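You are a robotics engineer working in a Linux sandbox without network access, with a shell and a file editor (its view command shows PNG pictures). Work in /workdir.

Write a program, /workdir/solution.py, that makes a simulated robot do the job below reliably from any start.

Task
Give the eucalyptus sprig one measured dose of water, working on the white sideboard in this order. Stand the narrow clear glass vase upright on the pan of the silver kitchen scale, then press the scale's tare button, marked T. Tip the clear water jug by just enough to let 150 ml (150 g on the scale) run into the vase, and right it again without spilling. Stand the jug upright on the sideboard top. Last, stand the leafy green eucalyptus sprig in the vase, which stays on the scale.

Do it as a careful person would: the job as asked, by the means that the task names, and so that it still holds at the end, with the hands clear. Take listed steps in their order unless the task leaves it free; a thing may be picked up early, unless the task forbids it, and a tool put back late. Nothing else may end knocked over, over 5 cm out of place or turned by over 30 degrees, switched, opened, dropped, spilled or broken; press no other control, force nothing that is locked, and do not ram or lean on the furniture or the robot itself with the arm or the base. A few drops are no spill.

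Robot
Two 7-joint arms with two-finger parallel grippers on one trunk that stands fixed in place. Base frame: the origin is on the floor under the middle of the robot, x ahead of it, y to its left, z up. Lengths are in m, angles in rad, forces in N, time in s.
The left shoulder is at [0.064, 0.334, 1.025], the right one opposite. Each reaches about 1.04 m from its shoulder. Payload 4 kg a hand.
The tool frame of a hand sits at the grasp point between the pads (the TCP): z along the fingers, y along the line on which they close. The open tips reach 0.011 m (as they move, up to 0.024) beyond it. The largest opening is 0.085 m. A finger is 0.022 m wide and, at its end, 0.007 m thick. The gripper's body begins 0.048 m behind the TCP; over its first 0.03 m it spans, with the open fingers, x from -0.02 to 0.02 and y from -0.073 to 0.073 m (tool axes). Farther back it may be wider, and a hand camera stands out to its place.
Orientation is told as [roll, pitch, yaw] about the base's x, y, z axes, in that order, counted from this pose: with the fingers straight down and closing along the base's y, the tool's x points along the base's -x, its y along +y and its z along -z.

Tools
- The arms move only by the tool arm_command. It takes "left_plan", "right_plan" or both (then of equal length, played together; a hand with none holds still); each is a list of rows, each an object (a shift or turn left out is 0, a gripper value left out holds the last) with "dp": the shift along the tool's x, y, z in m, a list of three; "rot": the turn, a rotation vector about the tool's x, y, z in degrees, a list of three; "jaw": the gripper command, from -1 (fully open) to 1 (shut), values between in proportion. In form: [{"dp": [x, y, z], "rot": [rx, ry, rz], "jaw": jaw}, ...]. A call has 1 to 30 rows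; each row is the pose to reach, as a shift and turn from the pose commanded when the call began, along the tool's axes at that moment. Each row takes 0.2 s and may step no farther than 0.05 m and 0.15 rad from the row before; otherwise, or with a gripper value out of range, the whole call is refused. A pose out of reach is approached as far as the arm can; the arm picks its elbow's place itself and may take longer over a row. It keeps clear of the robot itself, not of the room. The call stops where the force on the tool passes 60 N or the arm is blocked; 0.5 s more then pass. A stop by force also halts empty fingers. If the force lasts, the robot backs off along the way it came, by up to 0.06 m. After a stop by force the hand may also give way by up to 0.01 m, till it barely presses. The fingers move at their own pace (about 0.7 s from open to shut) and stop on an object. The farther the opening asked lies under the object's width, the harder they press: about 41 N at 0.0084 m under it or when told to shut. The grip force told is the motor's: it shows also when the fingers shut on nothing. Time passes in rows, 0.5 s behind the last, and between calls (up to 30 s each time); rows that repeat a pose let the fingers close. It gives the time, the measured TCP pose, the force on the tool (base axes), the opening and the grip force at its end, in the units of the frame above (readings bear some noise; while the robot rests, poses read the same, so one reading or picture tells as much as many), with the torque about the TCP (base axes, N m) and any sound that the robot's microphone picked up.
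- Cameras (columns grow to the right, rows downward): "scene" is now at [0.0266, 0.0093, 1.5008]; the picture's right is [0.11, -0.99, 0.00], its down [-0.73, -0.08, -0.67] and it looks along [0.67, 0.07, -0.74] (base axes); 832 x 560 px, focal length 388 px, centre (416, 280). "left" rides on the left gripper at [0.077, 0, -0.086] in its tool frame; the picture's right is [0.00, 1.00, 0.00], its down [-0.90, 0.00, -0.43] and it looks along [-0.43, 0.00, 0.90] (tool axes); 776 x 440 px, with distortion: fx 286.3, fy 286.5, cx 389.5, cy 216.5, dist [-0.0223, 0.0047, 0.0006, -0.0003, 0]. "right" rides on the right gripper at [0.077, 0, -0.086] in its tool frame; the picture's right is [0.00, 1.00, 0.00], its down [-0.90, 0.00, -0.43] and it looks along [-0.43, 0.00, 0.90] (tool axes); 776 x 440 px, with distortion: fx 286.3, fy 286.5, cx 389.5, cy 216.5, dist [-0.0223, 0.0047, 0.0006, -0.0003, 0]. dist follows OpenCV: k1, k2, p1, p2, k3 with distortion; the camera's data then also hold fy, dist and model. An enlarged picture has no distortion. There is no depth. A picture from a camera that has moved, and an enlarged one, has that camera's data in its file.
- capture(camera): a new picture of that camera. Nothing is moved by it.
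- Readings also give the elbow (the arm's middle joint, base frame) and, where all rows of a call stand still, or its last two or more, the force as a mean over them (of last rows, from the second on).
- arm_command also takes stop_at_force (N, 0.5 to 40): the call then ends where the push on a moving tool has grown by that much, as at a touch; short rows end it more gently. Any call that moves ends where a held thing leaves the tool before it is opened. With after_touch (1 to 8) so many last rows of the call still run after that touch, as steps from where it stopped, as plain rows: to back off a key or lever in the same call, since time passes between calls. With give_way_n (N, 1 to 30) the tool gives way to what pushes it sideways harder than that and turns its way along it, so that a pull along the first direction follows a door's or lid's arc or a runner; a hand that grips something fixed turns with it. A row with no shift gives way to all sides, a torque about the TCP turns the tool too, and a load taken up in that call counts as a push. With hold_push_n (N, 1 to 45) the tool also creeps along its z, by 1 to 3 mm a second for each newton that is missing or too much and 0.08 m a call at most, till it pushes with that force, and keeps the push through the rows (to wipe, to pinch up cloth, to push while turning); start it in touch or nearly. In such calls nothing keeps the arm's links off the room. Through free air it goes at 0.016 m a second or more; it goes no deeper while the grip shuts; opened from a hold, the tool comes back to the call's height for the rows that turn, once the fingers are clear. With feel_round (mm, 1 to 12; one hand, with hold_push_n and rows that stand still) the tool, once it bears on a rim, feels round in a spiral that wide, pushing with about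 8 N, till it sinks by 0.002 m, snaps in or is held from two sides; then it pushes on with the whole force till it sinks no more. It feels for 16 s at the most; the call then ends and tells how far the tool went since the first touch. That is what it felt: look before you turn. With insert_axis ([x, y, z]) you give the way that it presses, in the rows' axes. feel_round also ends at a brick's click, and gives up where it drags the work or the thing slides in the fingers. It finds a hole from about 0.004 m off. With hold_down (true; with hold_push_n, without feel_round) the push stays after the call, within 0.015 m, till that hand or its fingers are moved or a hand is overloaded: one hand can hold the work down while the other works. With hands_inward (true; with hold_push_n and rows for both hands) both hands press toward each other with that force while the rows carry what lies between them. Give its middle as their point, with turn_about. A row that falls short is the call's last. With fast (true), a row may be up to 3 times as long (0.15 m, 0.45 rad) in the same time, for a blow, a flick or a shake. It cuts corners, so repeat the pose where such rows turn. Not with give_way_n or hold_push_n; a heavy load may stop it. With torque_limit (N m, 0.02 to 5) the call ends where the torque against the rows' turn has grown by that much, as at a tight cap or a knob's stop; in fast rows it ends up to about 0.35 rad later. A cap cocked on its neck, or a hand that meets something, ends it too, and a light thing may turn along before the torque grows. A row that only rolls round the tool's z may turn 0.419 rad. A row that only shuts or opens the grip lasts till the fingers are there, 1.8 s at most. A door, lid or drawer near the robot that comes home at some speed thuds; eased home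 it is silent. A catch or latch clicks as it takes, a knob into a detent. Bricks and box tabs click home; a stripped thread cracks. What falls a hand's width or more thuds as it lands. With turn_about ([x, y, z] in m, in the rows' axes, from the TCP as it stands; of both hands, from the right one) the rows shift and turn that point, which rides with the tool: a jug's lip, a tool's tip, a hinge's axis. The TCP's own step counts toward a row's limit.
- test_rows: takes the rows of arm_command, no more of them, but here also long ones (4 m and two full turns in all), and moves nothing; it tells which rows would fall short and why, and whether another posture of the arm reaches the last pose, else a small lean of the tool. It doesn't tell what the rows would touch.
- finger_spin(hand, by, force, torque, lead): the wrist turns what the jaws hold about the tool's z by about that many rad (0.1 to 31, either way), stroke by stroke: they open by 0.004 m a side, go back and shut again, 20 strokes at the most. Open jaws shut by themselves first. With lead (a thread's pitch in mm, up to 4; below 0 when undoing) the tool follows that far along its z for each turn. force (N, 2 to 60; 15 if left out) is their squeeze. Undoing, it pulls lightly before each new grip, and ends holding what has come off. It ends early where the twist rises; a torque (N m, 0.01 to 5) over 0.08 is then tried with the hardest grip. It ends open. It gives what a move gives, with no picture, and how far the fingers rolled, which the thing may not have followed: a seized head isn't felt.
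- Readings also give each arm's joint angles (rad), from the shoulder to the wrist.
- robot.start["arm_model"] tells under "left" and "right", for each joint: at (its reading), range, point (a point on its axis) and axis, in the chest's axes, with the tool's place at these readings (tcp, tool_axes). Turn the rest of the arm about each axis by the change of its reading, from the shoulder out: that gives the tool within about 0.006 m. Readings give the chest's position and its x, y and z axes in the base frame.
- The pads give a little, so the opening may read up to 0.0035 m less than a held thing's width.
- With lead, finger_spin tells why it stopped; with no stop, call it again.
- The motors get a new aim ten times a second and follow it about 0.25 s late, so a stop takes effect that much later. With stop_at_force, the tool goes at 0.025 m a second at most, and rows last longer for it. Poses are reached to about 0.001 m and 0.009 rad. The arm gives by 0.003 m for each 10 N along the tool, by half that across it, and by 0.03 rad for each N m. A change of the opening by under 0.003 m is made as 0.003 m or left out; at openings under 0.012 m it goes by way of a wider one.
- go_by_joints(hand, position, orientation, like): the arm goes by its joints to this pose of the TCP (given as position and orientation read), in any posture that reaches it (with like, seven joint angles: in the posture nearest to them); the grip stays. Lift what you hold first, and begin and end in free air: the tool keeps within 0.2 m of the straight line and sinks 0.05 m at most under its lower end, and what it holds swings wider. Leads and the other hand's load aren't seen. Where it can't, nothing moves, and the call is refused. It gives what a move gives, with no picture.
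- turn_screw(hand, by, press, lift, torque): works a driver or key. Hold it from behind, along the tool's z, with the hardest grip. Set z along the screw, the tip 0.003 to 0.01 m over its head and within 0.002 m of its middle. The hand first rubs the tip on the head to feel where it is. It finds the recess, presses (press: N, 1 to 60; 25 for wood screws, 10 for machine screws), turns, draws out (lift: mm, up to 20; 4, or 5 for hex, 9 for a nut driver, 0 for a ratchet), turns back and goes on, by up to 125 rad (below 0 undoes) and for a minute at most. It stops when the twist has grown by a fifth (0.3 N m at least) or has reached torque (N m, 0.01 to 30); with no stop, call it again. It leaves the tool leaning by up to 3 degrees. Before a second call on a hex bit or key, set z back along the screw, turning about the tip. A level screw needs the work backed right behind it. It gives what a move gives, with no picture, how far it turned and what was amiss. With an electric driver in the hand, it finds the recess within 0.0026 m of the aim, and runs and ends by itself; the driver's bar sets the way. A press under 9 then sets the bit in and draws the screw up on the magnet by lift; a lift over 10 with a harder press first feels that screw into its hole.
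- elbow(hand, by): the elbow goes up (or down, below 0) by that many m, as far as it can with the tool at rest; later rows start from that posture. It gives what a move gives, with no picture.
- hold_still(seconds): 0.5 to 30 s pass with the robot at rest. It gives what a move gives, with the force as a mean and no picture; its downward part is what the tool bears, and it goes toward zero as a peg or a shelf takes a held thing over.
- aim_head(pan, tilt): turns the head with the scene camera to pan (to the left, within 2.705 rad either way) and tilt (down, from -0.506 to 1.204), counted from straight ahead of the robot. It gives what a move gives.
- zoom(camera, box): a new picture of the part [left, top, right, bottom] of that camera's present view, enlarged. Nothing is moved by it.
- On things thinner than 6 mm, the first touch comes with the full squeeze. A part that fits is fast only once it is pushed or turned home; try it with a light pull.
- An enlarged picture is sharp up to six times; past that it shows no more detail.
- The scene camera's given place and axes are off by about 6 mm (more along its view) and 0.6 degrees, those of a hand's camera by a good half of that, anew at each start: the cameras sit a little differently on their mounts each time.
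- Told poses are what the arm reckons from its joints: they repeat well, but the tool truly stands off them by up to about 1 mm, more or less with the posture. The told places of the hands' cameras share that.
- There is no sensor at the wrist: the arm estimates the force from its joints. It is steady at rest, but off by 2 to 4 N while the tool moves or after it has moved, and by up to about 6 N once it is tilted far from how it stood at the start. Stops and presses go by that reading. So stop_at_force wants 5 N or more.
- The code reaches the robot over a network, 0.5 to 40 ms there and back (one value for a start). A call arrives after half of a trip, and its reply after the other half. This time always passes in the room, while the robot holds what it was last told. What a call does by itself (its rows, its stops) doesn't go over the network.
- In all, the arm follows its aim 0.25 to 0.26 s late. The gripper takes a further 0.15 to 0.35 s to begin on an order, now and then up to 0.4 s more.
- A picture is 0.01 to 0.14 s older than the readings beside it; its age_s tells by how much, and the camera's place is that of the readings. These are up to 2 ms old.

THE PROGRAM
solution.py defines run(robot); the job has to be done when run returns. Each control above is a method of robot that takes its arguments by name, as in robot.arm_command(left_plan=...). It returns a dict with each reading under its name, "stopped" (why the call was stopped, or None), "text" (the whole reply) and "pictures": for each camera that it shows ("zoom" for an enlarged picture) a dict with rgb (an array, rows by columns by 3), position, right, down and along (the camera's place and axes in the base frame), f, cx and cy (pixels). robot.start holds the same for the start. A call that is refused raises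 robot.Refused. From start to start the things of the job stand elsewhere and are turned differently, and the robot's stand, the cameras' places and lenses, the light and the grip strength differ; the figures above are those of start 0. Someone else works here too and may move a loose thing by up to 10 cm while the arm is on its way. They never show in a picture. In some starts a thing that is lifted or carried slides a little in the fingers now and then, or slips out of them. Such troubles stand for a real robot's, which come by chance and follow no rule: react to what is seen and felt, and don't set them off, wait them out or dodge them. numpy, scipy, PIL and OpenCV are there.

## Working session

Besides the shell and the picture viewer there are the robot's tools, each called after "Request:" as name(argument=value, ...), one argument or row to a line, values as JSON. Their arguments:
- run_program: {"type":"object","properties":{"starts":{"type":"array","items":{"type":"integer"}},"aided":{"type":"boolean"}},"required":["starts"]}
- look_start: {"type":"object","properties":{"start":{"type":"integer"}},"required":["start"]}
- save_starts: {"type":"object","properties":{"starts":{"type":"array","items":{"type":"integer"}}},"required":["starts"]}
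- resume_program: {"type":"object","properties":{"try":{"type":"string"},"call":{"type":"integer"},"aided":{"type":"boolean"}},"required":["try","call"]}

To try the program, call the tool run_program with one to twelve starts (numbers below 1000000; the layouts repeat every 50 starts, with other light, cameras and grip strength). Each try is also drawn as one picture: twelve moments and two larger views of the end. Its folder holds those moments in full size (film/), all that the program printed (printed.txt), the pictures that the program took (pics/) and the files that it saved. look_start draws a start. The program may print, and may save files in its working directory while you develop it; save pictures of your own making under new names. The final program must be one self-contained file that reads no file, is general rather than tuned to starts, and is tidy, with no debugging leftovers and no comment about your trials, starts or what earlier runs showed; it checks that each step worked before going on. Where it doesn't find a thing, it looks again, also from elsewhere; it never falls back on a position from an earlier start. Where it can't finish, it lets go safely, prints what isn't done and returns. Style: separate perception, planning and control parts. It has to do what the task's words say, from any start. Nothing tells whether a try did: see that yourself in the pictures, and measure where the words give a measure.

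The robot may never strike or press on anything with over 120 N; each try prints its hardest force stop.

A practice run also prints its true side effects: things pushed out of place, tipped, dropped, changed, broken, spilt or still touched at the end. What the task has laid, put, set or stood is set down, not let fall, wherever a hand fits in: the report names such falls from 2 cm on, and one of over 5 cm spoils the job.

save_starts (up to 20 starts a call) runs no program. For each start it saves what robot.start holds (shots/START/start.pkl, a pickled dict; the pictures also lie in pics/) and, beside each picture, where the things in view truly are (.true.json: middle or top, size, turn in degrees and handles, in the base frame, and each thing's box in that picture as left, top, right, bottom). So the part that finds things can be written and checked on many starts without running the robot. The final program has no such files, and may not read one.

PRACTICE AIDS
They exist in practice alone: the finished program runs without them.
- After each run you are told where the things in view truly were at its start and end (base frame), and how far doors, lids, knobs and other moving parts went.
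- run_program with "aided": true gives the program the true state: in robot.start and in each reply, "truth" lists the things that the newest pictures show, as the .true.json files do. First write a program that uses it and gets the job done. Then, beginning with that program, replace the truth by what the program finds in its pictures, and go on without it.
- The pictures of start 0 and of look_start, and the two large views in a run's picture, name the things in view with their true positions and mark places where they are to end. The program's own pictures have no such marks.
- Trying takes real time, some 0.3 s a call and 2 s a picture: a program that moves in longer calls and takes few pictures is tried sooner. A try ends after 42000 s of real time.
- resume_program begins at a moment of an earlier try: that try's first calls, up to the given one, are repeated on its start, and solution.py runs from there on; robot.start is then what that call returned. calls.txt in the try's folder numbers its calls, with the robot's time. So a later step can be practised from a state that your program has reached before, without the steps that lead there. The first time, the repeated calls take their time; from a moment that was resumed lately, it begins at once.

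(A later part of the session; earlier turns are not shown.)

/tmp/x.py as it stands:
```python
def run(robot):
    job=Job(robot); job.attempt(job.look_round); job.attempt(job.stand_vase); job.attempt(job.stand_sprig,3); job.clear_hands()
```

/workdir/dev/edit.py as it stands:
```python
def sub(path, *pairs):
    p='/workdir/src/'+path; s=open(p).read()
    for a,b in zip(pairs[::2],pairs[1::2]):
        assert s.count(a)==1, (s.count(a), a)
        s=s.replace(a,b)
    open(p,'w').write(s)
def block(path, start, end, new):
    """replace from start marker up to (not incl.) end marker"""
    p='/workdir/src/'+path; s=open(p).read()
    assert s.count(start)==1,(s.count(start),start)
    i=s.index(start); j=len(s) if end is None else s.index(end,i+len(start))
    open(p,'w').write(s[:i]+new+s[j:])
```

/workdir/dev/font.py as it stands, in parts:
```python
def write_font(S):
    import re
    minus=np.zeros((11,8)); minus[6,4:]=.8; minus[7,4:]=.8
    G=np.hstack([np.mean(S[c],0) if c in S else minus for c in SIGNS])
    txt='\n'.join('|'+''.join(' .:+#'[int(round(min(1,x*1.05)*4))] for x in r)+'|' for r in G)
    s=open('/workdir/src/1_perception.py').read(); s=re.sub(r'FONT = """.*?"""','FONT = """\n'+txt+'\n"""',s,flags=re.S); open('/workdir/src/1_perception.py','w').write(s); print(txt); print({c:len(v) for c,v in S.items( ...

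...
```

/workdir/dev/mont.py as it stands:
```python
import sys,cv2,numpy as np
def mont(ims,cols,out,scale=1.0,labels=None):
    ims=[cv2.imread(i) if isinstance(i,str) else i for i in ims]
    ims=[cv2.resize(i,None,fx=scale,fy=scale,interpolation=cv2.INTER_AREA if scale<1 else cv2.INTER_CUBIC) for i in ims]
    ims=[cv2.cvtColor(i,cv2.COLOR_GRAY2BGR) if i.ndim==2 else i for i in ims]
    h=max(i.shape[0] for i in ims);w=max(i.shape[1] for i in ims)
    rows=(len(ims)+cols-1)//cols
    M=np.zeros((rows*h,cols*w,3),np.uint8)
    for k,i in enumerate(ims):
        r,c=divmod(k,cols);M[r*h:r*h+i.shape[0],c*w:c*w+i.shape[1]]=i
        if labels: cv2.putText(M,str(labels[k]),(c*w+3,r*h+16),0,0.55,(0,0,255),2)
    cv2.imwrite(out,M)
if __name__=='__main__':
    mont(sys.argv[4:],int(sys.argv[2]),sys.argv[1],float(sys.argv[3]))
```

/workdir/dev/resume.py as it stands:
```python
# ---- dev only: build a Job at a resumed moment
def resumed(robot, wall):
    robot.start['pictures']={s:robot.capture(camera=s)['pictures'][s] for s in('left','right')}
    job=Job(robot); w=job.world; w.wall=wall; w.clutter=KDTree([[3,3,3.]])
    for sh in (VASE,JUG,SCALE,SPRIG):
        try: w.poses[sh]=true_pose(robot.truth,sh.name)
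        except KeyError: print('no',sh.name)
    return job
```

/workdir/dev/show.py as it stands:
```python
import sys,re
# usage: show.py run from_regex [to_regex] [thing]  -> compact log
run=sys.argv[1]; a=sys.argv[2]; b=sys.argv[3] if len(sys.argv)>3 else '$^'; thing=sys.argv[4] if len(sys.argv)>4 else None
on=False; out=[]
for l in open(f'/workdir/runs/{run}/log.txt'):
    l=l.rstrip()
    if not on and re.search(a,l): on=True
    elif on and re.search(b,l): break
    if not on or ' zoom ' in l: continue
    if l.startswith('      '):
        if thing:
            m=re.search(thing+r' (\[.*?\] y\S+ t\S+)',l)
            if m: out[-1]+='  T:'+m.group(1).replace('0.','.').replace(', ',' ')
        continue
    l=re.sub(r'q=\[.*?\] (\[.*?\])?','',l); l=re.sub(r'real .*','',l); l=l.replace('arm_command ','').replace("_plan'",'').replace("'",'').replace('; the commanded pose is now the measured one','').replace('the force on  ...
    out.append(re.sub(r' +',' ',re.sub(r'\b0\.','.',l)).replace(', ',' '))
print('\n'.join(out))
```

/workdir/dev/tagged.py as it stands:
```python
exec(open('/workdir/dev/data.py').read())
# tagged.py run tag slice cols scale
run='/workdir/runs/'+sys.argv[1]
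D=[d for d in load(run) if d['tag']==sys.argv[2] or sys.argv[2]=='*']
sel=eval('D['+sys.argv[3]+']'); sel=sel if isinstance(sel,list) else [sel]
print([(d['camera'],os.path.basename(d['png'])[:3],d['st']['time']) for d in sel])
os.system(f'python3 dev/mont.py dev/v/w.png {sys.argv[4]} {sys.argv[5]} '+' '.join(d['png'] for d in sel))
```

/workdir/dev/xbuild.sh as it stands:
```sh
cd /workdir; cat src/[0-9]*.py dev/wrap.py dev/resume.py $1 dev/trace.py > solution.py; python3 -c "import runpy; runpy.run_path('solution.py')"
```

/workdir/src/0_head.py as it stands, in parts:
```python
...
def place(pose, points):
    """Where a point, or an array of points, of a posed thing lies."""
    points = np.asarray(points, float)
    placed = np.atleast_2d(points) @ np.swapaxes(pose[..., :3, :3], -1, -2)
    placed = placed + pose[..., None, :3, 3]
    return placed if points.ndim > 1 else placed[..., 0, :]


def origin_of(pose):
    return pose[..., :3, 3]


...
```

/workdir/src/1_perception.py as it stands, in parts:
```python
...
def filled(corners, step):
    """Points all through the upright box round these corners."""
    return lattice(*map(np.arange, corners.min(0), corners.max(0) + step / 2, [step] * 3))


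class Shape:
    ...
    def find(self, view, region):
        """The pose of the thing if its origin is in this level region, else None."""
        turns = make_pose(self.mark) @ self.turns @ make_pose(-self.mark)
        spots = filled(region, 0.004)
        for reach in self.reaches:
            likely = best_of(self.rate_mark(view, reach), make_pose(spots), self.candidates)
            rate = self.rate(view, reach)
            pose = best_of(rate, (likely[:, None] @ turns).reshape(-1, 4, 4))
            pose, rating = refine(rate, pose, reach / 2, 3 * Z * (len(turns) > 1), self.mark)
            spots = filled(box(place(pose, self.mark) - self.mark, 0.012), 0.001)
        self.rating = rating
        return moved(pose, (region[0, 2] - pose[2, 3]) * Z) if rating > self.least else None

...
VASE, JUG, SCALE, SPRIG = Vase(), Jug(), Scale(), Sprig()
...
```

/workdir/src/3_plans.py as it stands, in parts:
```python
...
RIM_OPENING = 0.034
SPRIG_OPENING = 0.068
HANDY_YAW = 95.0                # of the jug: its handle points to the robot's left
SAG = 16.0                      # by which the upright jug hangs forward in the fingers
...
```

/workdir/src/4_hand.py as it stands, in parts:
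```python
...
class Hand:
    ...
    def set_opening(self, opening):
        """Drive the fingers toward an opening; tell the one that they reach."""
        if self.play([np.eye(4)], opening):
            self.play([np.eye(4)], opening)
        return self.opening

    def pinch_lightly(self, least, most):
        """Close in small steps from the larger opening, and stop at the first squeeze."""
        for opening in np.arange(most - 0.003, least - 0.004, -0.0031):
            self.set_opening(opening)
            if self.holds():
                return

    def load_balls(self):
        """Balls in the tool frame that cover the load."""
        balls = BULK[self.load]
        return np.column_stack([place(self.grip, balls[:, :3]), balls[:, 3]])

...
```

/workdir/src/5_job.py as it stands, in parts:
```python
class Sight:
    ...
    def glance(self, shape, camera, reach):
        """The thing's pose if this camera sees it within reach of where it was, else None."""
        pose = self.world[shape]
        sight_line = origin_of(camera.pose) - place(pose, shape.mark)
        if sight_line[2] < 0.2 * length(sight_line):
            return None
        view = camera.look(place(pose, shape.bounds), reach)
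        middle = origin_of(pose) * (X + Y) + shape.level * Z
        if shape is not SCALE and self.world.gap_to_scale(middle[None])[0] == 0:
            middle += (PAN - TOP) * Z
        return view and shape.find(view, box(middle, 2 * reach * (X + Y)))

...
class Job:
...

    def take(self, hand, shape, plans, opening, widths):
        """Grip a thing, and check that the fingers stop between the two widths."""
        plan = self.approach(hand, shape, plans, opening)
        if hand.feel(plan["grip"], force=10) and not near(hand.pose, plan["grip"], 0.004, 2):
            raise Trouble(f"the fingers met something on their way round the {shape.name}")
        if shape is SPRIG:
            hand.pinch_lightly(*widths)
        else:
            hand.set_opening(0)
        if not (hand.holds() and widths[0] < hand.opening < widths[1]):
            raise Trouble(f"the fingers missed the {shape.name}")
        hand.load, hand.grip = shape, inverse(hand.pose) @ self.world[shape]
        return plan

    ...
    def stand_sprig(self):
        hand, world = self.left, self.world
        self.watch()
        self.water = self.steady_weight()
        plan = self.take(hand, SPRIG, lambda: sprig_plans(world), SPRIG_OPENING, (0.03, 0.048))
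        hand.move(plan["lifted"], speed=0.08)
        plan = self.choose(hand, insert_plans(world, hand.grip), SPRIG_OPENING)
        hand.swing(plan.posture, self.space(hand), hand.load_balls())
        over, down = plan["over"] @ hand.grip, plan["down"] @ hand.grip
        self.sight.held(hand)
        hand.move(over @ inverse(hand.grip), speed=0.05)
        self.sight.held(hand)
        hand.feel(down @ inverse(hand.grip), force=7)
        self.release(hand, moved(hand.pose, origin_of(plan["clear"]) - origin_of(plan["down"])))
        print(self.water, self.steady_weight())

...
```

```bash
cd /workdir; for s in 21 1 3; do python3 dev/show.py 022_start$s 'glance sprig left 0.02' '$^' sprig | grep -E 'g=[0-9][0-9]|held|weight|!!|REFUSED' | cut -c1-200; echo; done
```

```text
!! stand_sprig: Trouble(the sprig does not stay in one place)
 > weight 370 t=151.1
 > weight 370 t=152.4
!! stand_sprig: Trouble(the sprig does not stay in one place)
 > weight 370 t=234.3
 > weight 370 t=235.7
!! stand_sprig: Trouble(the sprig does not stay in one place)

!! stand_sprig: Trouble(the sprig does not stay in one place)
 > weight 370 t=139.9
 > weight 370 t=141.3
!! stand_sprig: Trouble(the sprig does not stay in one place)
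 > weight 370 t=212.3
 > weight 370 t=213.6
!! stand_sprig: Trouble(the sprig does not stay in one place)

!! stand_sprig: Trouble(the sprig does not stay in one place)
 > weight 370 t=150.3
 > weight 370 t=151.7
!! stand_sprig: Trouble(the sprig does not stay in one place)
 > weight 370 t=233.4
 > weight 370 t=234.8
!! stand_sprig: Trouble(the sprig does not stay in one place)
```

```bash
cd /workdir && python3 dev/show.py 022_start3 '## stand_sprig' '## look_round' sprig | grep -E "glance sprig|plan|go_by" | cut -c1-150 | head -22; python3 dev/tagged.py 022_start3 sprig 3:7 2 0.7
```

```text
 > plan ([watch] .8 [-.27 .54 .11 1.58 -1.35 1.29 2.05])
50 t=60.7 go_by_joints {hand: right} p=[.729 -.1159 1.2151] w=.0851 g=.1 F=[.4 .1 1.3]   T:[.804 .279 .828] y169.0 t0
51 t=63.8 go_by_joints {hand: right} p=[.6547 -.2423 1.1077] w=.0851 g=.1 F=[-1.0 1.0 2.3]   T:[.804 .279 .828] y169.0 t0
 > plan ([grip lifted] 1.3 [-.08 .98 -.56 .6 -2.68 -1.63 -.24])
62 t=71.6 go_by_joints {hand: left} p=[.6853 .3944 1.4024] w=.0685 g=.0 F=[-.5 -2.7 -1.3]   T:[.804 .279 .828] y169.0 t0
63 t=74.3 go_by_joints {hand: left} p=[.7921 .4639 1.4372] w=.0685 g=.1 F=[1.2 -3.1 -.5]   T:[.804 .279 .828] y169.0 t0
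64 t=76.9 go_by_joints {hand: left} p=[.8146 .4818 1.2015] w=.0685 g=.2 F=[.9 .2 .8]   T:[.804 .279 .828] y169.0 t0
65 t=79.4 go_by_joints {hand: left} p=[.7109 .2887 .974] w=.0685 g=.1 F=[-.1 1.7 -.7]   T:[.804 .279 .828] y169.0 t0
 > glance sprig left .03 None r=.28
 > glance sprig left .14 [717 284 827] y-180 t0.0 r=.57
 > glance sprig left .03 None r=.29
 > glance sprig left .14 [718 284 827] y-180 t0.0 r=.57
 > glance sprig left .02 None r=.23
 > glance sprig scene .02 None r=.15
 > glance sprig right .02 None r=.20
 > glance sprig left .02 None r=.18
 > glance sprig scene .02 None r=.22
 > glance sprig right .02 None r=.20
 > plan ([grip lifted] .1 [-.1 1.04 -.78 .53 -2.48 -1.69 -.28])
79 t=88.5 go_by_joints {hand: left} p=[.7179 .2838 .9734] w=.0685 g=.1 F=[-1.0 .6 .3]   T:[.866 .259 .828] y168.0 t0
 > glance sprig left .03 None r=.20
 > glance sprig left .14 [769 265 827] y-180 t0.0 r=.52
[('left', '027', 21.2), ('left', '028', 21.2), ('scene', '030', 21.2), ('right', '031', 21.2)]
```

View /workdir/dev/v/w.png

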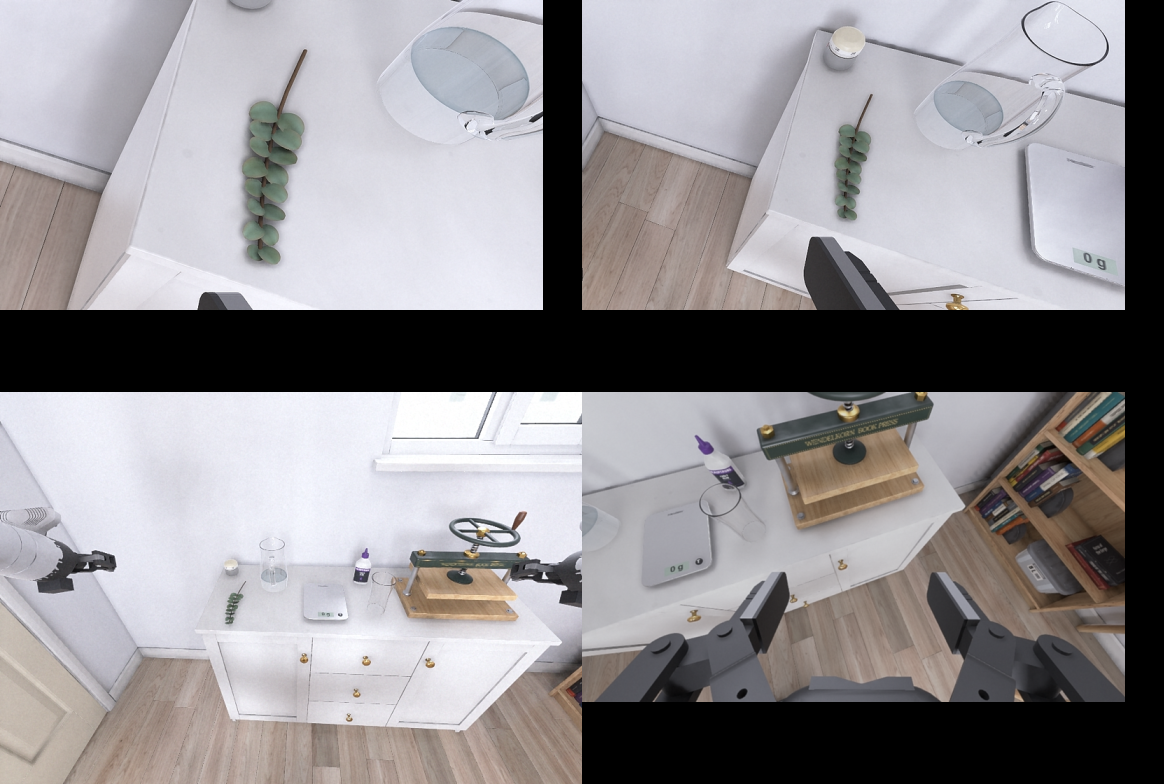

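```bash
cd /workdir && cat > /tmp/e.py <<'EOF'
exec(open('/workdir/dev/edit.py').read())
sub('1_perception.py','if its origin is in this level region','if its mark is over this level region',
'spots = filled(region, 0.004)','spots = filled(region, 0.004) - self.mark * (X + Y)')
sub('5_job.py','middle = origin_of(pose) * (X + Y) + shape.level * Z','middle = place(pose, shape.mark) * (X + Y) + shape.level * Z')
EOF
python3 /tmp/e.py; sh dev/xbuild.sh /tmp/x.py
```

```text
(no output)
```

Request:
run_program(
  starts=[21,1],
  aided=true,
)

```text
start 21: the program ran to its end; ended at 241 s after 182 calls; force stops 0; side effects: none; picture: runs/023_start21/film.png
truly, at the start (base frame, m): glass vase middle [0.69, -0.246, 0.9], turned 26.0 degrees; kitchen scale pan top [0.728, 0.028, 0.838], turned -90.0 degrees; kitchen scale tare button middle [0.624, -0.027, 0.839], slid to -0.0 (shut 0.0, open 0.002); water jug middle [0.768, 0.238, 0.925], turned 68.0 degrees; sideboard top top [0.762, -0.15, 0.82], turned -90.0 degrees; eucalyptus sprig middle [0.674, 0.42, 0.828], turned -174.0 degrees
truly, at the end (base frame, m): glass vase middle [0.716, 0.036, 0.918], turned 26.0 degrees; kitchen scale pan top [0.728, 0.028, 0.838], turned -90.0 degrees; kitchen scale tare button middle [0.624, -0.027, 0.839], slid to -0.0 (shut 0.0, open 0.002); water jug middle [0.768, 0.238, 0.925], turned 68.0 degrees; sideboard top top [0.762, -0.15, 0.82], turned -90.0 degrees; eucalyptus sprig middle [0.674, 0.419, 0.828], turned -177.0 degrees; press wheel middle [0.75, -0.505, 1.114], turned to 0.0 degrees (shut 0.0, open 2400.0); press platen middle [0.75, -0.5, 0.925], slid to 0.0 (shut 0.0, open 0.06)
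truly, parts that move: kitchen scale tare button slides from 0 (shut) to 2 (open) mm: -0 at the start, -0 to -0 on the way, -0 at the end; press wheel turns from 0 (shut) to 2400 (open) degrees: 0 at the start, 0 to 0 on the way, 0 at the end; press platen slides from 0 (shut) to 60 (open) mm: 0 at the start, 0 to 0 on the way, 0 at the end; top sideboard drawer slides from 0 (shut) to 328 (open) mm: 0 at the start, 0 to 0 on the way, 0 at the end; dial turns from 0 (shut) to 355 (open) degrees: 0 at the start, 0 to 0 on the way, 0 at the end; left sideboard door turns from 0 (shut) to 108 (open) degrees: 0 at the start, 0 to 0 on the way, 0 at the end
Trouble: the left hand did not get through: stopped in row 3 (left hand): the held thing left the tool; the commanded pose is now the measured one
Trouble: the left hand did not get through: stopped in row 2 (left hand): the held thing left the tool; the commanded pose is now the measured one
Trouble: the left hand did not get through: stopped in row 2 (left hand): the held thing left the tool; the commanded pose is now the measured one

start 1: the program ran to its end; ended at 211 s after 173 calls; force stops 0; side effects: none; picture: runs/023_start1/film.png
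truly, at the start (base frame, m): glass vase middle [0.735, -0.222, 0.9], turned -7.0 degrees; kitchen scale pan top [0.778, -0.022, 0.838], turned -90.0 degrees; kitchen scale tare button middle [0.674, -0.077, 0.839], slid to -0.0 (shut 0.0, open 0.002); water jug middle [0.84, 0.18, 0.925], turned -80.0 degrees; sideboard top top [0.812, -0.2, 0.82], turned -90.0 degrees; eucalyptus sprig middle [0.695, 0.319, 0.828], turned 85.0 degrees
truly, at the end (base frame, m): glass vase middle [0.764, -0.015, 0.918], turned -7.0 degrees; kitchen scale pan top [0.778, -0.022, 0.838], turned -90.0 degrees; kitchen scale tare button middle [0.674, -0.077, 0.839], slid to -0.0 (shut 0.0, open 0.002); water jug middle [0.84, 0.18, 0.925], turned -80.0 degrees; sideboard top top [0.812, -0.2, 0.82], turned -90.0 degrees; eucalyptus sprig middle [0.698, 0.319, 0.828], turned 83.0 degrees; press wheel middle [0.8, -0.555, 1.114], turned to 0.0 degrees (shut 0.0, open 2400.0)
truly, parts that move: kitchen scale tare button slides from 0 (shut) to 2 (open) mm: -0 at the start, -0 to -0 on the way, -0 at the end; press wheel turns from 0 (shut) to 2400 (open) degrees: 0 at the start, 0 to 0 on the way, 0 at the end; press platen slides from 0 (shut) to 60 (open) mm: 0 at the start, 0 to 0 on the way, 0 at the end; top sideboard drawer slides from 0 (shut) to 328 (open) mm: 0 at the start, 0 to 0 on the way, 0 at the end; dial turns from 0 (shut) to 355 (open) degrees: 0 at the start, 0 to 0 on the way, 0 at the end
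Trouble: the left hand did not get through: stopped in row 2 (left hand): the held thing left the tool; the commanded pose is now the measured one
Trouble: the left hand did not get through: stopped in row 2 (left hand): the held thing left the tool; the commanded pose is now the measured one
Trouble: the left hand did not get through: stopped in row 3 (left hand): the held thing left the tool; the commanded pose is now the measured one
```

```bash
cd /workdir; for s in 21 1; do python3 dev/show.py 023_start$s 'glance sprig left 0.02' '$^' sprig | grep -E 'g=[0-9][0-9]|held|weight|!!|REFUSED' | cut -c1-200; echo; done
```

```text
68 t=89.0 {left: 1} p=[.5905 .4003 .8445] w=.0365 g=36.4 F=[.2 -1.1 1.7]   T:[.674 .42 .828] y-175.0 t0
69 t=89.8 {left: 11} p=[.5899 .4002 .8595] w=.0361 g=.1 F=[.2 -.7 -1.3] stopped in row 3 (left hand): the held thing left the tool   T:[.674 .42 .828] y-175.0 t0
!! stand_sprig: Trouble(the left hand did not get through: stopped in row 3 (left hand): the held thing left the tool)
 > weight 370 t=127.6
 > weight 370 t=129.0
118 t=150.4 {left: 1} p=[.5879 .4004 .8447] w=.0365 g=36.3 F=[.1 .6 .9]   T:[.674 .419 .828] y-176.0 t0
119 t=151.1 {left: 11} p=[.588 .4005 .8494] w=.0388 g=1.6 F=[-.1 -.2 -.8] stopped in row 2 (left hand): the held thing left the tool   T:[.674 .419 .828] y-176.0 t0
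!! stand_sprig: Trouble(the left hand did not get through: stopped in row 2 (left hand): the held thing left the tool)
120 t=152.6 hold_still {seconds: 1.0} p=[.5879 .4005 .8496] w=.0376 g=13.5 F=[.1 -.3 -.4]   T:[.674 .419 .828] y-176.0 t0
122 t=157.3 {left: 11 stop_at_force: 8.0} p=[.5884 .4005 .8457] w=.0369 g=36.6 F=[.5 .6 4.9]   T:[.674 .419 .828] y-176.0 t0
 > weight 370 t=193.2
 > weight 370 t=194.6
172 t=216.9 {left: 1} p=[.5863 .4009 .8439] w=.0365 g=35.6 F=[-.5 -1.9 1.1]   T:[.674 .419 .828] y-176.0 t0
173 t=217.6 {left: 11} p=[.5859 .4011 .8538] w=.0376 g=6.3 F=[-.6 -1.2 -.4] stopped in row 2 (left hand): the held thing left the tool   T:[.674 .419 .828] y-177.0 t0
!! stand_sprig: Trouble(the left hand did not get through: stopped in row 2 (left hand): the held thing left the tool)

66 t=83.1 {left: 1} p=[.6904 .4052 .8445] w=.0365 g=40.7 F=[-.3 1.4 -.9]   T:[.694 .319 .828] y85.0 t0
67 t=83.8 {left: 11} p=[.6912 .4051 .857] w=.0358 g=.0 F=[.5 .4 -1.0] stopped in row 2 (left hand): the held thing left the tool   T:[.694 .319 .828] y84.0 t0
!! stand_sprig: Trouble(the left hand did not get through: stopped in row 2 (left hand): the held thing left the tool)
 > weight 370 t=117.0
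 > weight 370 t=118.4
114 t=135.9 {left: 1} p=[.6918 .4068 .8441] w=.0368 g=40.7 F=[.6 .7 -.4]   T:[.694 .319 .828] y84.0 t0
115 t=136.6 {left: 11} p=[.6916 .4067 .8551] w=.039 g=1.6 F=[.8 1.7 -.9] stopped in row 2 (left hand): the held thing left the tool   T:[.694 .319 .828] y84.0 t0
!! stand_sprig: Trouble(the left hand did not get through: stopped in row 2 (left hand): the held thing left the tool)
 > weight 370 t=170.6
 > weight 370 t=171.9
163 t=189.8 {left: 1} p=[.6964 .4073 .8443] w=.0368 g=40.9 F=[-.7 1.6 .8]   T:[.698 .319 .828] y83.0 t0
164 t=190.5 {left: 11} p=[.696 .4073 .8589] w=.0365 g=.1 F=[.5 1.4 -.9] stopped in row 3 (left hand): the held thing left the tool   T:[.698 .319 .828] y83.0 t0
!! stand_sprig: Trouble(the left hand did not get through: stopped in row 3 (left hand): the held thing left the tool)
```

```bash
cd /workdir && for s in 21 1; do python3 dev/show.py 023_start$s 'glance sprig left 0.02' '$^' | grep -E '\{left: 1\}' | grep -oE 'w=.0[34].. g=[0-9.]*' | tr '\n' ';'; echo; done; cat > /tmp/e.py <<'EOF'
exec(open('/workdir/dev/edit.py').read())
block('4_hand.py','    def pinch_lightly(','    def load_balls','')
sub('5_job.py','''        if shape is SPRIG:
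            hand.pinch_lightly(*widths)
        else:
            hand.set_opening(0)
''','''        hand.set_opening(closed)
''','def take(self, hand, shape, plans, opening, widths):','def take(self, hand, shape, plans, opening, widths, closed=0.0):',
'''SPRIG_OPENING, (0.03, 0.048))''','''SPRIG_OPENING,
                         (SPRIG_PINCH, 0.048), closed=SPRIG_PINCH)''')
sub('3_plans.py','''SPRIG_OPENING = 0.068
''','''SPRIG_OPENING = 0.064
SPRIG_PINCH = 0.034             # just under the width of the leaves, for a gentle grip
''')
EOF
python3 /tmp/e.py; sh dev/xbuild.sh /tmp/x.py
```

```text
w=.0452 g=.0;w=.0426 g=.0;w=.0391 g=.0;w=.0365 g=36.4;w=.0452 g=.2;w=.0422 g=.1;w=.0391 g=.0;w=.0365 g=36.3;w=.0452 g=.2;w=.0426 g=.0;w=.0391 g=.1;w=.0365 g=35.6;
w=.0451 g=.1;w=.0422 g=.0;w=.0365 g=40.7;w=.0451 g=.0;w=.0419 g=.0;w=.0368 g=40.7;w=.0448 g=.0;w=.0419 g=.1;w=.0387 g=.1;w=.0368 g=40.9;
```

Request:
run_program(
  starts=[21,1],
  aided=true,
)

```text
start 21: the program ran to its end; ended at 135 s after 88 calls; force stops 0; side effects: none; picture: runs/024_start21/film.png
truly, at the start (base frame, m): glass vase middle [0.69, -0.246, 0.9], turned 26.0 degrees; kitchen scale pan top [0.728, 0.028, 0.838], turned -90.0 degrees; kitchen scale tare button middle [0.624, -0.027, 0.839], slid to -0.0 (shut 0.0, open 0.002); water jug middle [0.768, 0.238, 0.925], turned 68.0 degrees; sideboard top top [0.762, -0.15, 0.82], turned -90.0 degrees; eucalyptus sprig middle [0.674, 0.42, 0.828], turned -174.0 degrees
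truly, at the end (base frame, m): glass vase middle [0.718, 0.036, 0.918], turned 27.0 degrees; kitchen scale pan top [0.728, 0.028, 0.838], turned -90.0 degrees; kitchen scale tare button middle [0.624, -0.027, 0.839], slid to -0.0 (shut 0.0, open 0.002); water jug middle [0.768, 0.238, 0.925], turned 68.0 degrees; sideboard top top [0.762, -0.15, 0.82], turned -90.0 degrees; eucalyptus sprig middle [0.716, 0.041, 0.987], turned -133.0 degrees; press wheel middle [0.75, -0.505, 1.114], turned to 0.0 degrees (shut 0.0, open 2400.0); press platen middle [0.75, -0.5, 0.925], slid to 0.0 (shut 0.0, open 0.06)
truly, parts that move: kitchen scale tare button slides from 0 (shut) to 2 (open) mm: -0 at the start, -0 to -0 on the way, -0 at the end; press wheel turns from 0 (shut) to 2400 (open) degrees: 0 at the start, 0 to 0 on the way, 0 at the end; press platen slides from 0 (shut) to 60 (open) mm: 0 at the start, 0 to 0 on the way, 0 at the end; top sideboard drawer slides from 0 (shut) to 328 (open) mm: 0 at the start, 0 to 0 on the way, 0 at the end; dial turns from 0 (shut) to 355 (open) degrees: 0 at the start, 0 to 0 on the way, 0 at the end; left sideboard door turns from 0 (shut) to 108 (open) degrees: 0 at the start, 0 to 0 on the way, 0 at the end
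370.0 649.0

start 1: the program ran to its end; ended at 126 s after 84 calls; force stops 0; side effects: none; picture: runs/024_start1/film.png
truly, at the start (base frame, m): glass vase middle [0.735, -0.222, 0.9], turned -7.0 degrees; kitchen scale pan top [0.778, -0.022, 0.838], turned -90.0 degrees; kitchen scale tare button middle [0.674, -0.077, 0.839], slid to -0.0 (shut 0.0, open 0.002); water jug middle [0.84, 0.18, 0.925], turned -80.0 degrees; sideboard top top [0.812, -0.2, 0.82], turned -90.0 degrees; eucalyptus sprig middle [0.695, 0.319, 0.828], turned 85.0 degrees
truly, at the end (base frame, m): glass vase middle [0.765, -0.015, 0.918], turned -6.0 degrees; kitchen scale pan top [0.778, -0.022, 0.838], turned -90.0 degrees; kitchen scale tare button middle [0.674, -0.077, 0.839], slid to -0.0 (shut 0.0, open 0.002); water jug middle [0.84, 0.18, 0.925], turned -80.0 degrees; sideboard top top [0.812, -0.2, 0.82], turned -90.0 degrees; eucalyptus sprig middle [0.746, -0.007, 0.982], turned -139.0 degrees; press wheel middle [0.8, -0.555, 1.114], turned to 0.0 degrees (shut 0.0, open 2400.0)
truly, parts that move: kitchen scale tare button slides from 0 (shut) to 2 (open) mm: -0 at the start, -0 to -0 on the way, -0 at the end; press wheel turns from 0 (shut) to 2400 (open) degrees: 0 at the start, 0 to 0 on the way, 0 at the end; press platen slides from 0 (shut) to 60 (open) mm: 0 at the start, 0 to 0 on the way, 0 at the end; top sideboard drawer slides from 0 (shut) to 328 (open) mm: 0 at the start, 0 to 0 on the way, 0 at the end; dial turns from 0 (shut) to 355 (open) degrees: 0 at the start, 0 to 0 on the way, 0 at the end
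370.0 378.0
```

```bash
cd /workdir; for s in 21 1; do python3 dev/show.py 024_start$s 'glance sprig left 0.02' '$^' sprig | grep -E 'g=[0-9][0-9]|held|weight|!!|REFUSED' | cut -c1-200; echo; done
```

```text
65 t=86.8 {left: 1} p=[.5901 .4015 .8437] w=.0372 g=17.4 F=[.1 -.1 2.1]   T:[.674 .42 .828] y-175.0 t0
66 t=89.5 {left: 11} p=[.5903 .4004 .9749] w=.0372 g=17.5 F=[-1.2 -.6 -1.5]   T:[.674 .419 .959] y-176.0 t1
67 t=92.7 go_by_joints {hand: left} p=[.7933 .3738 1.1785] w=.0372 g=17.6 F=[2.4 -1.5 -.1]   T:[.844 .44 1.203] y-125.0 t53
68 t=95.6 go_by_joints {hand: left} p=[.8009 .3967 1.5176] w=.0372 g=16.2 F=[5.7 -3.7 -.8]   T:[.825 .481 1.515] y-95.0 t102
69 t=100.0 go_by_joints {hand: left} p=[.7042 .0496 1.2559] w=.0372 g=17.1 F=[4.3 -.6 -.5]   T:[.718 .042 1.169] y-134.0 t90
70 t=101.0 hold_still {seconds: .5} p=[.7044 .0498 1.2565] w=.0372 g=17.1 F=[4.1 -.7 -.3]   T:[.719 .042 1.17] y-135.0 t90
 > held sprig [719 43 1263] y62 t91.1 r=.75 end-mouth [ 4. . 42.] inhand [ 7. -3. 16.] [-216. -23. 23.]
72 t=102.2 {left: 3} p=[.7025 .0466 1.2503] w=.0372 g=17.0 F=[3.7 -.8 .4]   T:[.716 .04 1.164] y-131.0 t90
 > held sprig [718 40 1260] y54 t90.3 r=.74 end-mouth [ 1. -. 39.] inhand [11. -4. 16.] [-212. -23. 22.]
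74 t=106.9 {left: 20 stop_at_force: 7} p=[.7023 .0468 1.1558] w=.0372 g=17.1 F=[4.9 -1.5 .3]   T:[.715 .04 1.069] y-129.0 t89
75 t=111.4 {left: 20 stop_at_force: 7} p=[.702 .0469 1.0733] w=.0372 g=16.2 F=[4.4 -.7 -.2] stopped in row 20 (left hand): touch; the commanded pose now lies on the rows line as far along as the tool 
 > weight 649 t=116.1
 > weight 649 t=117.5

63 t=80.1 {left: 1} p=[.6898 .4051 .8438] w=.0371 g=15.9 F=[-.2 1.3 -.7]   T:[.695 .319 .828] y86.0 t0
64 t=82.8 {left: 11} p=[.6899 .4063 .9745] w=.0371 g=17.6 F=[1.0 1.0 -.6]   T:[.693 .321 .953] y84.0 t5
65 t=88.5 go_by_joints {hand: left} p=[.7149 .3256 1.301] w=.0371 g=16.6 F=[2.0 2.2 .3]   T:[.712 .294 1.217] y49.0 t78
66 t=91.0 go_by_joints {hand: left} p=[.7465 -.005 1.2562] w=.0371 g=16.0 F=[1.7 2.3 1.6]   T:[.77 -.007 1.169] y-133.0 t95
67 t=92.0 hold_still {seconds: .5} p=[.7465 -.0045 1.2565] w=.0371 g=17.0 F=[2.0 2.4 1.4]   T:[.77 -.007 1.17] y-133.0 t95
 > held sprig [764 -7 1260] y100 t92.8 r=.71 end-mouth [11. 1. 39.] inhand [ 4. -4. 17.] [-219. -21. 31.]
69 t=93.2 {left: 3} p=[.745 -.0089 1.2544] w=.0371 g=16.6 F=[2.5 2.2 2.2]   T:[.764 -.01 1.167] y-122.0 t92
 > held sprig [764 -9 1257] y74 t90.3 r=.70 end-mouth [ 3. 1. 35.] inhand [ 4. -6. 18.] [-219. -23. 32.]
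71 t=97.7 {left: 20 stop_at_force: 7} p=[.7445 -.0096 1.1618] w=.0371 g=17.3 F=[.9 2.3 .8]   T:[.763 -.01 1.074] y-12.0 t92
72 t=102.2 {left: 20 stop_at_force: 7} p=[.7433 -.0102 1.0739] w=.0371 g=16.9 F=[.6 1.9 6.8]   T:[.763 -.01 .986] y-12.0 t92
 > weight 378 t=107.5
 > weight 378 t=108.9
```

```bash
cd /workdir && python3 dev/show.py 024_start21 '^75 ' '$^' sprig | cut -c1-260 | sed 's/; the commanded.*  T/ T/'| head -12; ls runs/024_start21/film | tail -4; python3 dev/mont.py dev/v/w.png 2 0.7 $(ls runs/024_start21/pics/*zoom.png | tail -3 | head -2) $(ls runs/024_start21/film/* | tail -2)
```

```text
75 t=111.4 {left: 20 stop_at_force: 7} p=[.702 .0469 1.0733] w=.0372 g=16.2 F=[4.4 -.7 -.2] stopped in row 20 (left hand): touch T:[.716 .041 .987] y-133.0 t90
76 t=112.5 {left: 1} p=[.702 .0469 1.0734] w=.065 g=.1 F=[4.2 -.2 -.5]   T:[.716 .041 .987] y-133.0 t90
77 t=114.8 {left: 9} p=[.6254 .1116 1.0727] w=.065 g=.1 F=[3.2 -1.9 -1.4]   T:[.716 .041 .987] y-133.0 t90
78 t=116.1 hold_still {seconds: .8} p=[.6257 .1114 1.0726] w=.065 g=.1 F=[3.3 -2.0 -1.4]   T:[.716 .041 .987] y-133.0 t90
 > weight 649 t=116.1
80 t=117.5 hold_still {seconds: .8} p=[.6257 .1114 1.0727] w=.065 g=.0 F=[3.3 -1.9 -1.4]   T:[.716 .041 .987] y-133.0 t90
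 > weight 649 t=117.5
82 t=120.3 go_by_joints {hand: left} p=[.5307 .2763 .9412] w=.065 g=.1 F=[1.1 -2.2 .2]   T:[.716 .041 .987] y-133.0 t90
83 t=123.6 go_by_joints {hand: left} p=[.4551 .4726 1.2116] w=.065 g=.0 F=[3.1 -2.1 .6]   T:[.716 .041 .987] y-133.0 t90
84 t=124.6 hold_still {seconds: .5} p=[.4554 .4724 1.2112] w=.065 g=.1 F=[3.1 -2.2 .7]   T:[.716 .041 .987] y-133.0 t90
85 t=125.9 {left: 1} p=[.4554 .4724 1.2112] w=.0851 g=.0 F=[3.1 -2.1 .7]   T:[.716 .041 .987] y-133.0 t90
86 t=132.9 go_by_joints {hand: right} p=[.4558 -.4741 1.2111] w=.0851 g=.1 F=[3.6 1.8 .7]   T:[.716 .041 .987] y-133.0 t90
08_100s.png
09_107s.png
10_124s.png
11_135s.png
```

View /workdir/dev/v/w.png

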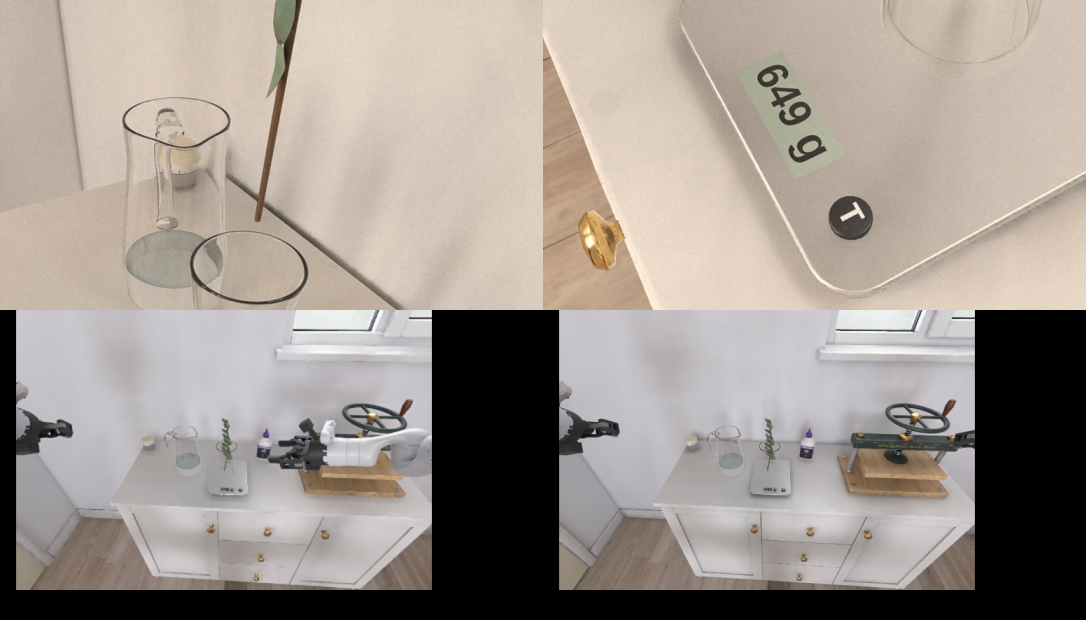

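```bash
cd /workdir && python3 dev/show.py 017_start3 '## stand_sprig' '$^' | grep -E 'glance jug|!!' | cut -c1-100 | head -24;  python3 dev/show.py 017_start3 '## ready_jug' '## lift_jug' jug | grep -E 'glance jug|!!|##|plan|g=[0-9][0-9]' | cut -c1-150
```

```text
!! stand_sprig: Trouble(the sprig is not to be seen in the hand)
 > glance jug scene .04 [765 95 820] y59 t0.0 r=.69
 > glance jug left .03 [759 92 820] y70 t0.0 r=.57
 > glance jug left .03 None r=.57
 > glance jug left .14 None r=.57
 > glance jug scene .03 [765 95 820] y59 t0.0 r=.69
 > glance jug left .03 [760 91 820] y69 t0.0 r=.57
 > glance jug left .03 None r=.57
 > glance jug left .14 None r=.57
 > glance jug scene .03 [765 95 820] y59 t0.0 r=.69
 > glance jug left .03 [760 92 820] y68 t0.0 r=.57
 > glance jug left .03 None r=.57
 > glance jug left .14 None r=.57
 > glance jug scene .03 [765 95 820] y59 t0.0 r=.69
!! survey: Trouble(the jug is not to be seen where it was)
 > glance jug scene .04 [765 95 820] y59 t0.0 r=.69
 > glance jug left .03 [759 92 820] y70 t0.0 r=.57
 > glance jug left .03 None r=.57
 > glance jug left .14 None r=.57
 > glance jug scene .03 [765 95 820] y59 t0.0 r=.69
 > glance jug left .03 [759 92 820] y70 t0.0 r=.57
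 > glance jug left .03 None r=.57
 > glance jug left .14 None r=.57
 > glance jug scene .03 [765 95 820] y59 t0.0 r=.69
## ready_jug call 67
 > glance jug left .03 [913 135 820] y-177 t0.0 r=.73
 > plan ([tipped emptied] 4.6 [.71 1.38 1.88 1.94 .54 -1.69 -1.75])
 > plan ([tipped emptied] 3.6 [1.03 1.21 1.78 2.09 .69 -1.19 -1.67])
 > plan ([tipped emptied] 3.2 [.7 .45 .35 2.04 -.82 -.69 .37])
 > plan ([tipped emptied] 3.0 [.79 .54 .19 1.85 -1.44 -.96 .77])
 > plan None
 > plan ([slid clear] 1.1 [.67 .52 .18 1.89 -.88 -.68 .5])
## slide_jug call 68
 > plan ([slid clear] 1.1 [.67 .52 .18 1.89 -.88 -.68 .5])
 > glance jug left .03 [913 133 820] y-175 t0.0 r=.76
 > glance jug left .02 None r=.76
 > glance jug scene .02 [915 133 820] y-176 t0.0 r=.72
76 t=96.9 {left: 1} p=[.8086 .1244 .954] w=.0203 g=35.5 F=[-.2 -2.9 -1.0]   T:[.891 .129 .925] y-176.0 t0
77 t=100.4 {left: 15} p=[.6883 .1202 .9547] w=.0203 g=36.0 F=[3.7 -1.7 -7.6]   T:[.772 .125 .925] y-176.0 t0
 > glance jug left .03 [793 129 820] y-175 t0.0 r=.76
 > plan ([tipped emptied] 4.1 [.76 1.21 1.72 1.96 .65 -1.57 -1.56])
 > plan ([tipped emptied] 3.3 [1.06 1.22 1.79 2.1 .7 -1.19 -1.68])
 > plan ([tipped emptied] 2.5 [.71 .44 .33 2.05 -.85 -.71 .39])
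 > plan ([tipped emptied] 2.3 [.79 .54 .16 1.85 -1.45 -.99 .77])
 > plan None
## turn_jug call 80
 > plan ([turned clear] 1.5 [.37 1.06 -1.23 .74 -1.27 -1.7 1.69])
 > glance jug left .03 [793 127 820] y-176 t0.0 r=.71
 > glance jug left .02 [794 127 820] y-176 t0.0 r=.67
89 t=119.1 {left: 1} p=[.8134 .085 1.0285] w=.008 g=35.9 F=[2.0 -1.5 1.5]   T:[.771 .125 .925] y-175.0 t0
90 t=123.6 {left: 20} p=[.7591 .0929 1.0284] w=.008 g=35.8 F=[-.7 -.8 -.1]   T:[.782 .147 .925] y116.0 t0
 > glance jug left .03 [790 128 820] y118 t0.0 r=.73
 > glance jug left .03 [790 128 820] y118 t0.0 r=.73
 > plan ([tipped emptied] 4.8 [.77 1.21 1.72 1.97 .65 -1.58 -1.56])
 > plan ([tipped emptied] 4.2 [1.07 1.22 1.8 2.11 .7 -1.19 -1.68])
 > plan ([tipped emptied] 3.5 [.71 .44 .32 2.06 -.86 -.72 .4])
 > plan ([tipped emptied] 3.1 [.78 .53 .14 1.86 -1.45 -1.0 .77])
 > plan ([tipped emptied] 3.0 [.81 .56 .15 1.8 -1.53 -1.05 .81])
## watch call 94
 > plan ([watch] .8 [-1.02 1.02 -1.44 1.56 -.04 .63 1.2])
```

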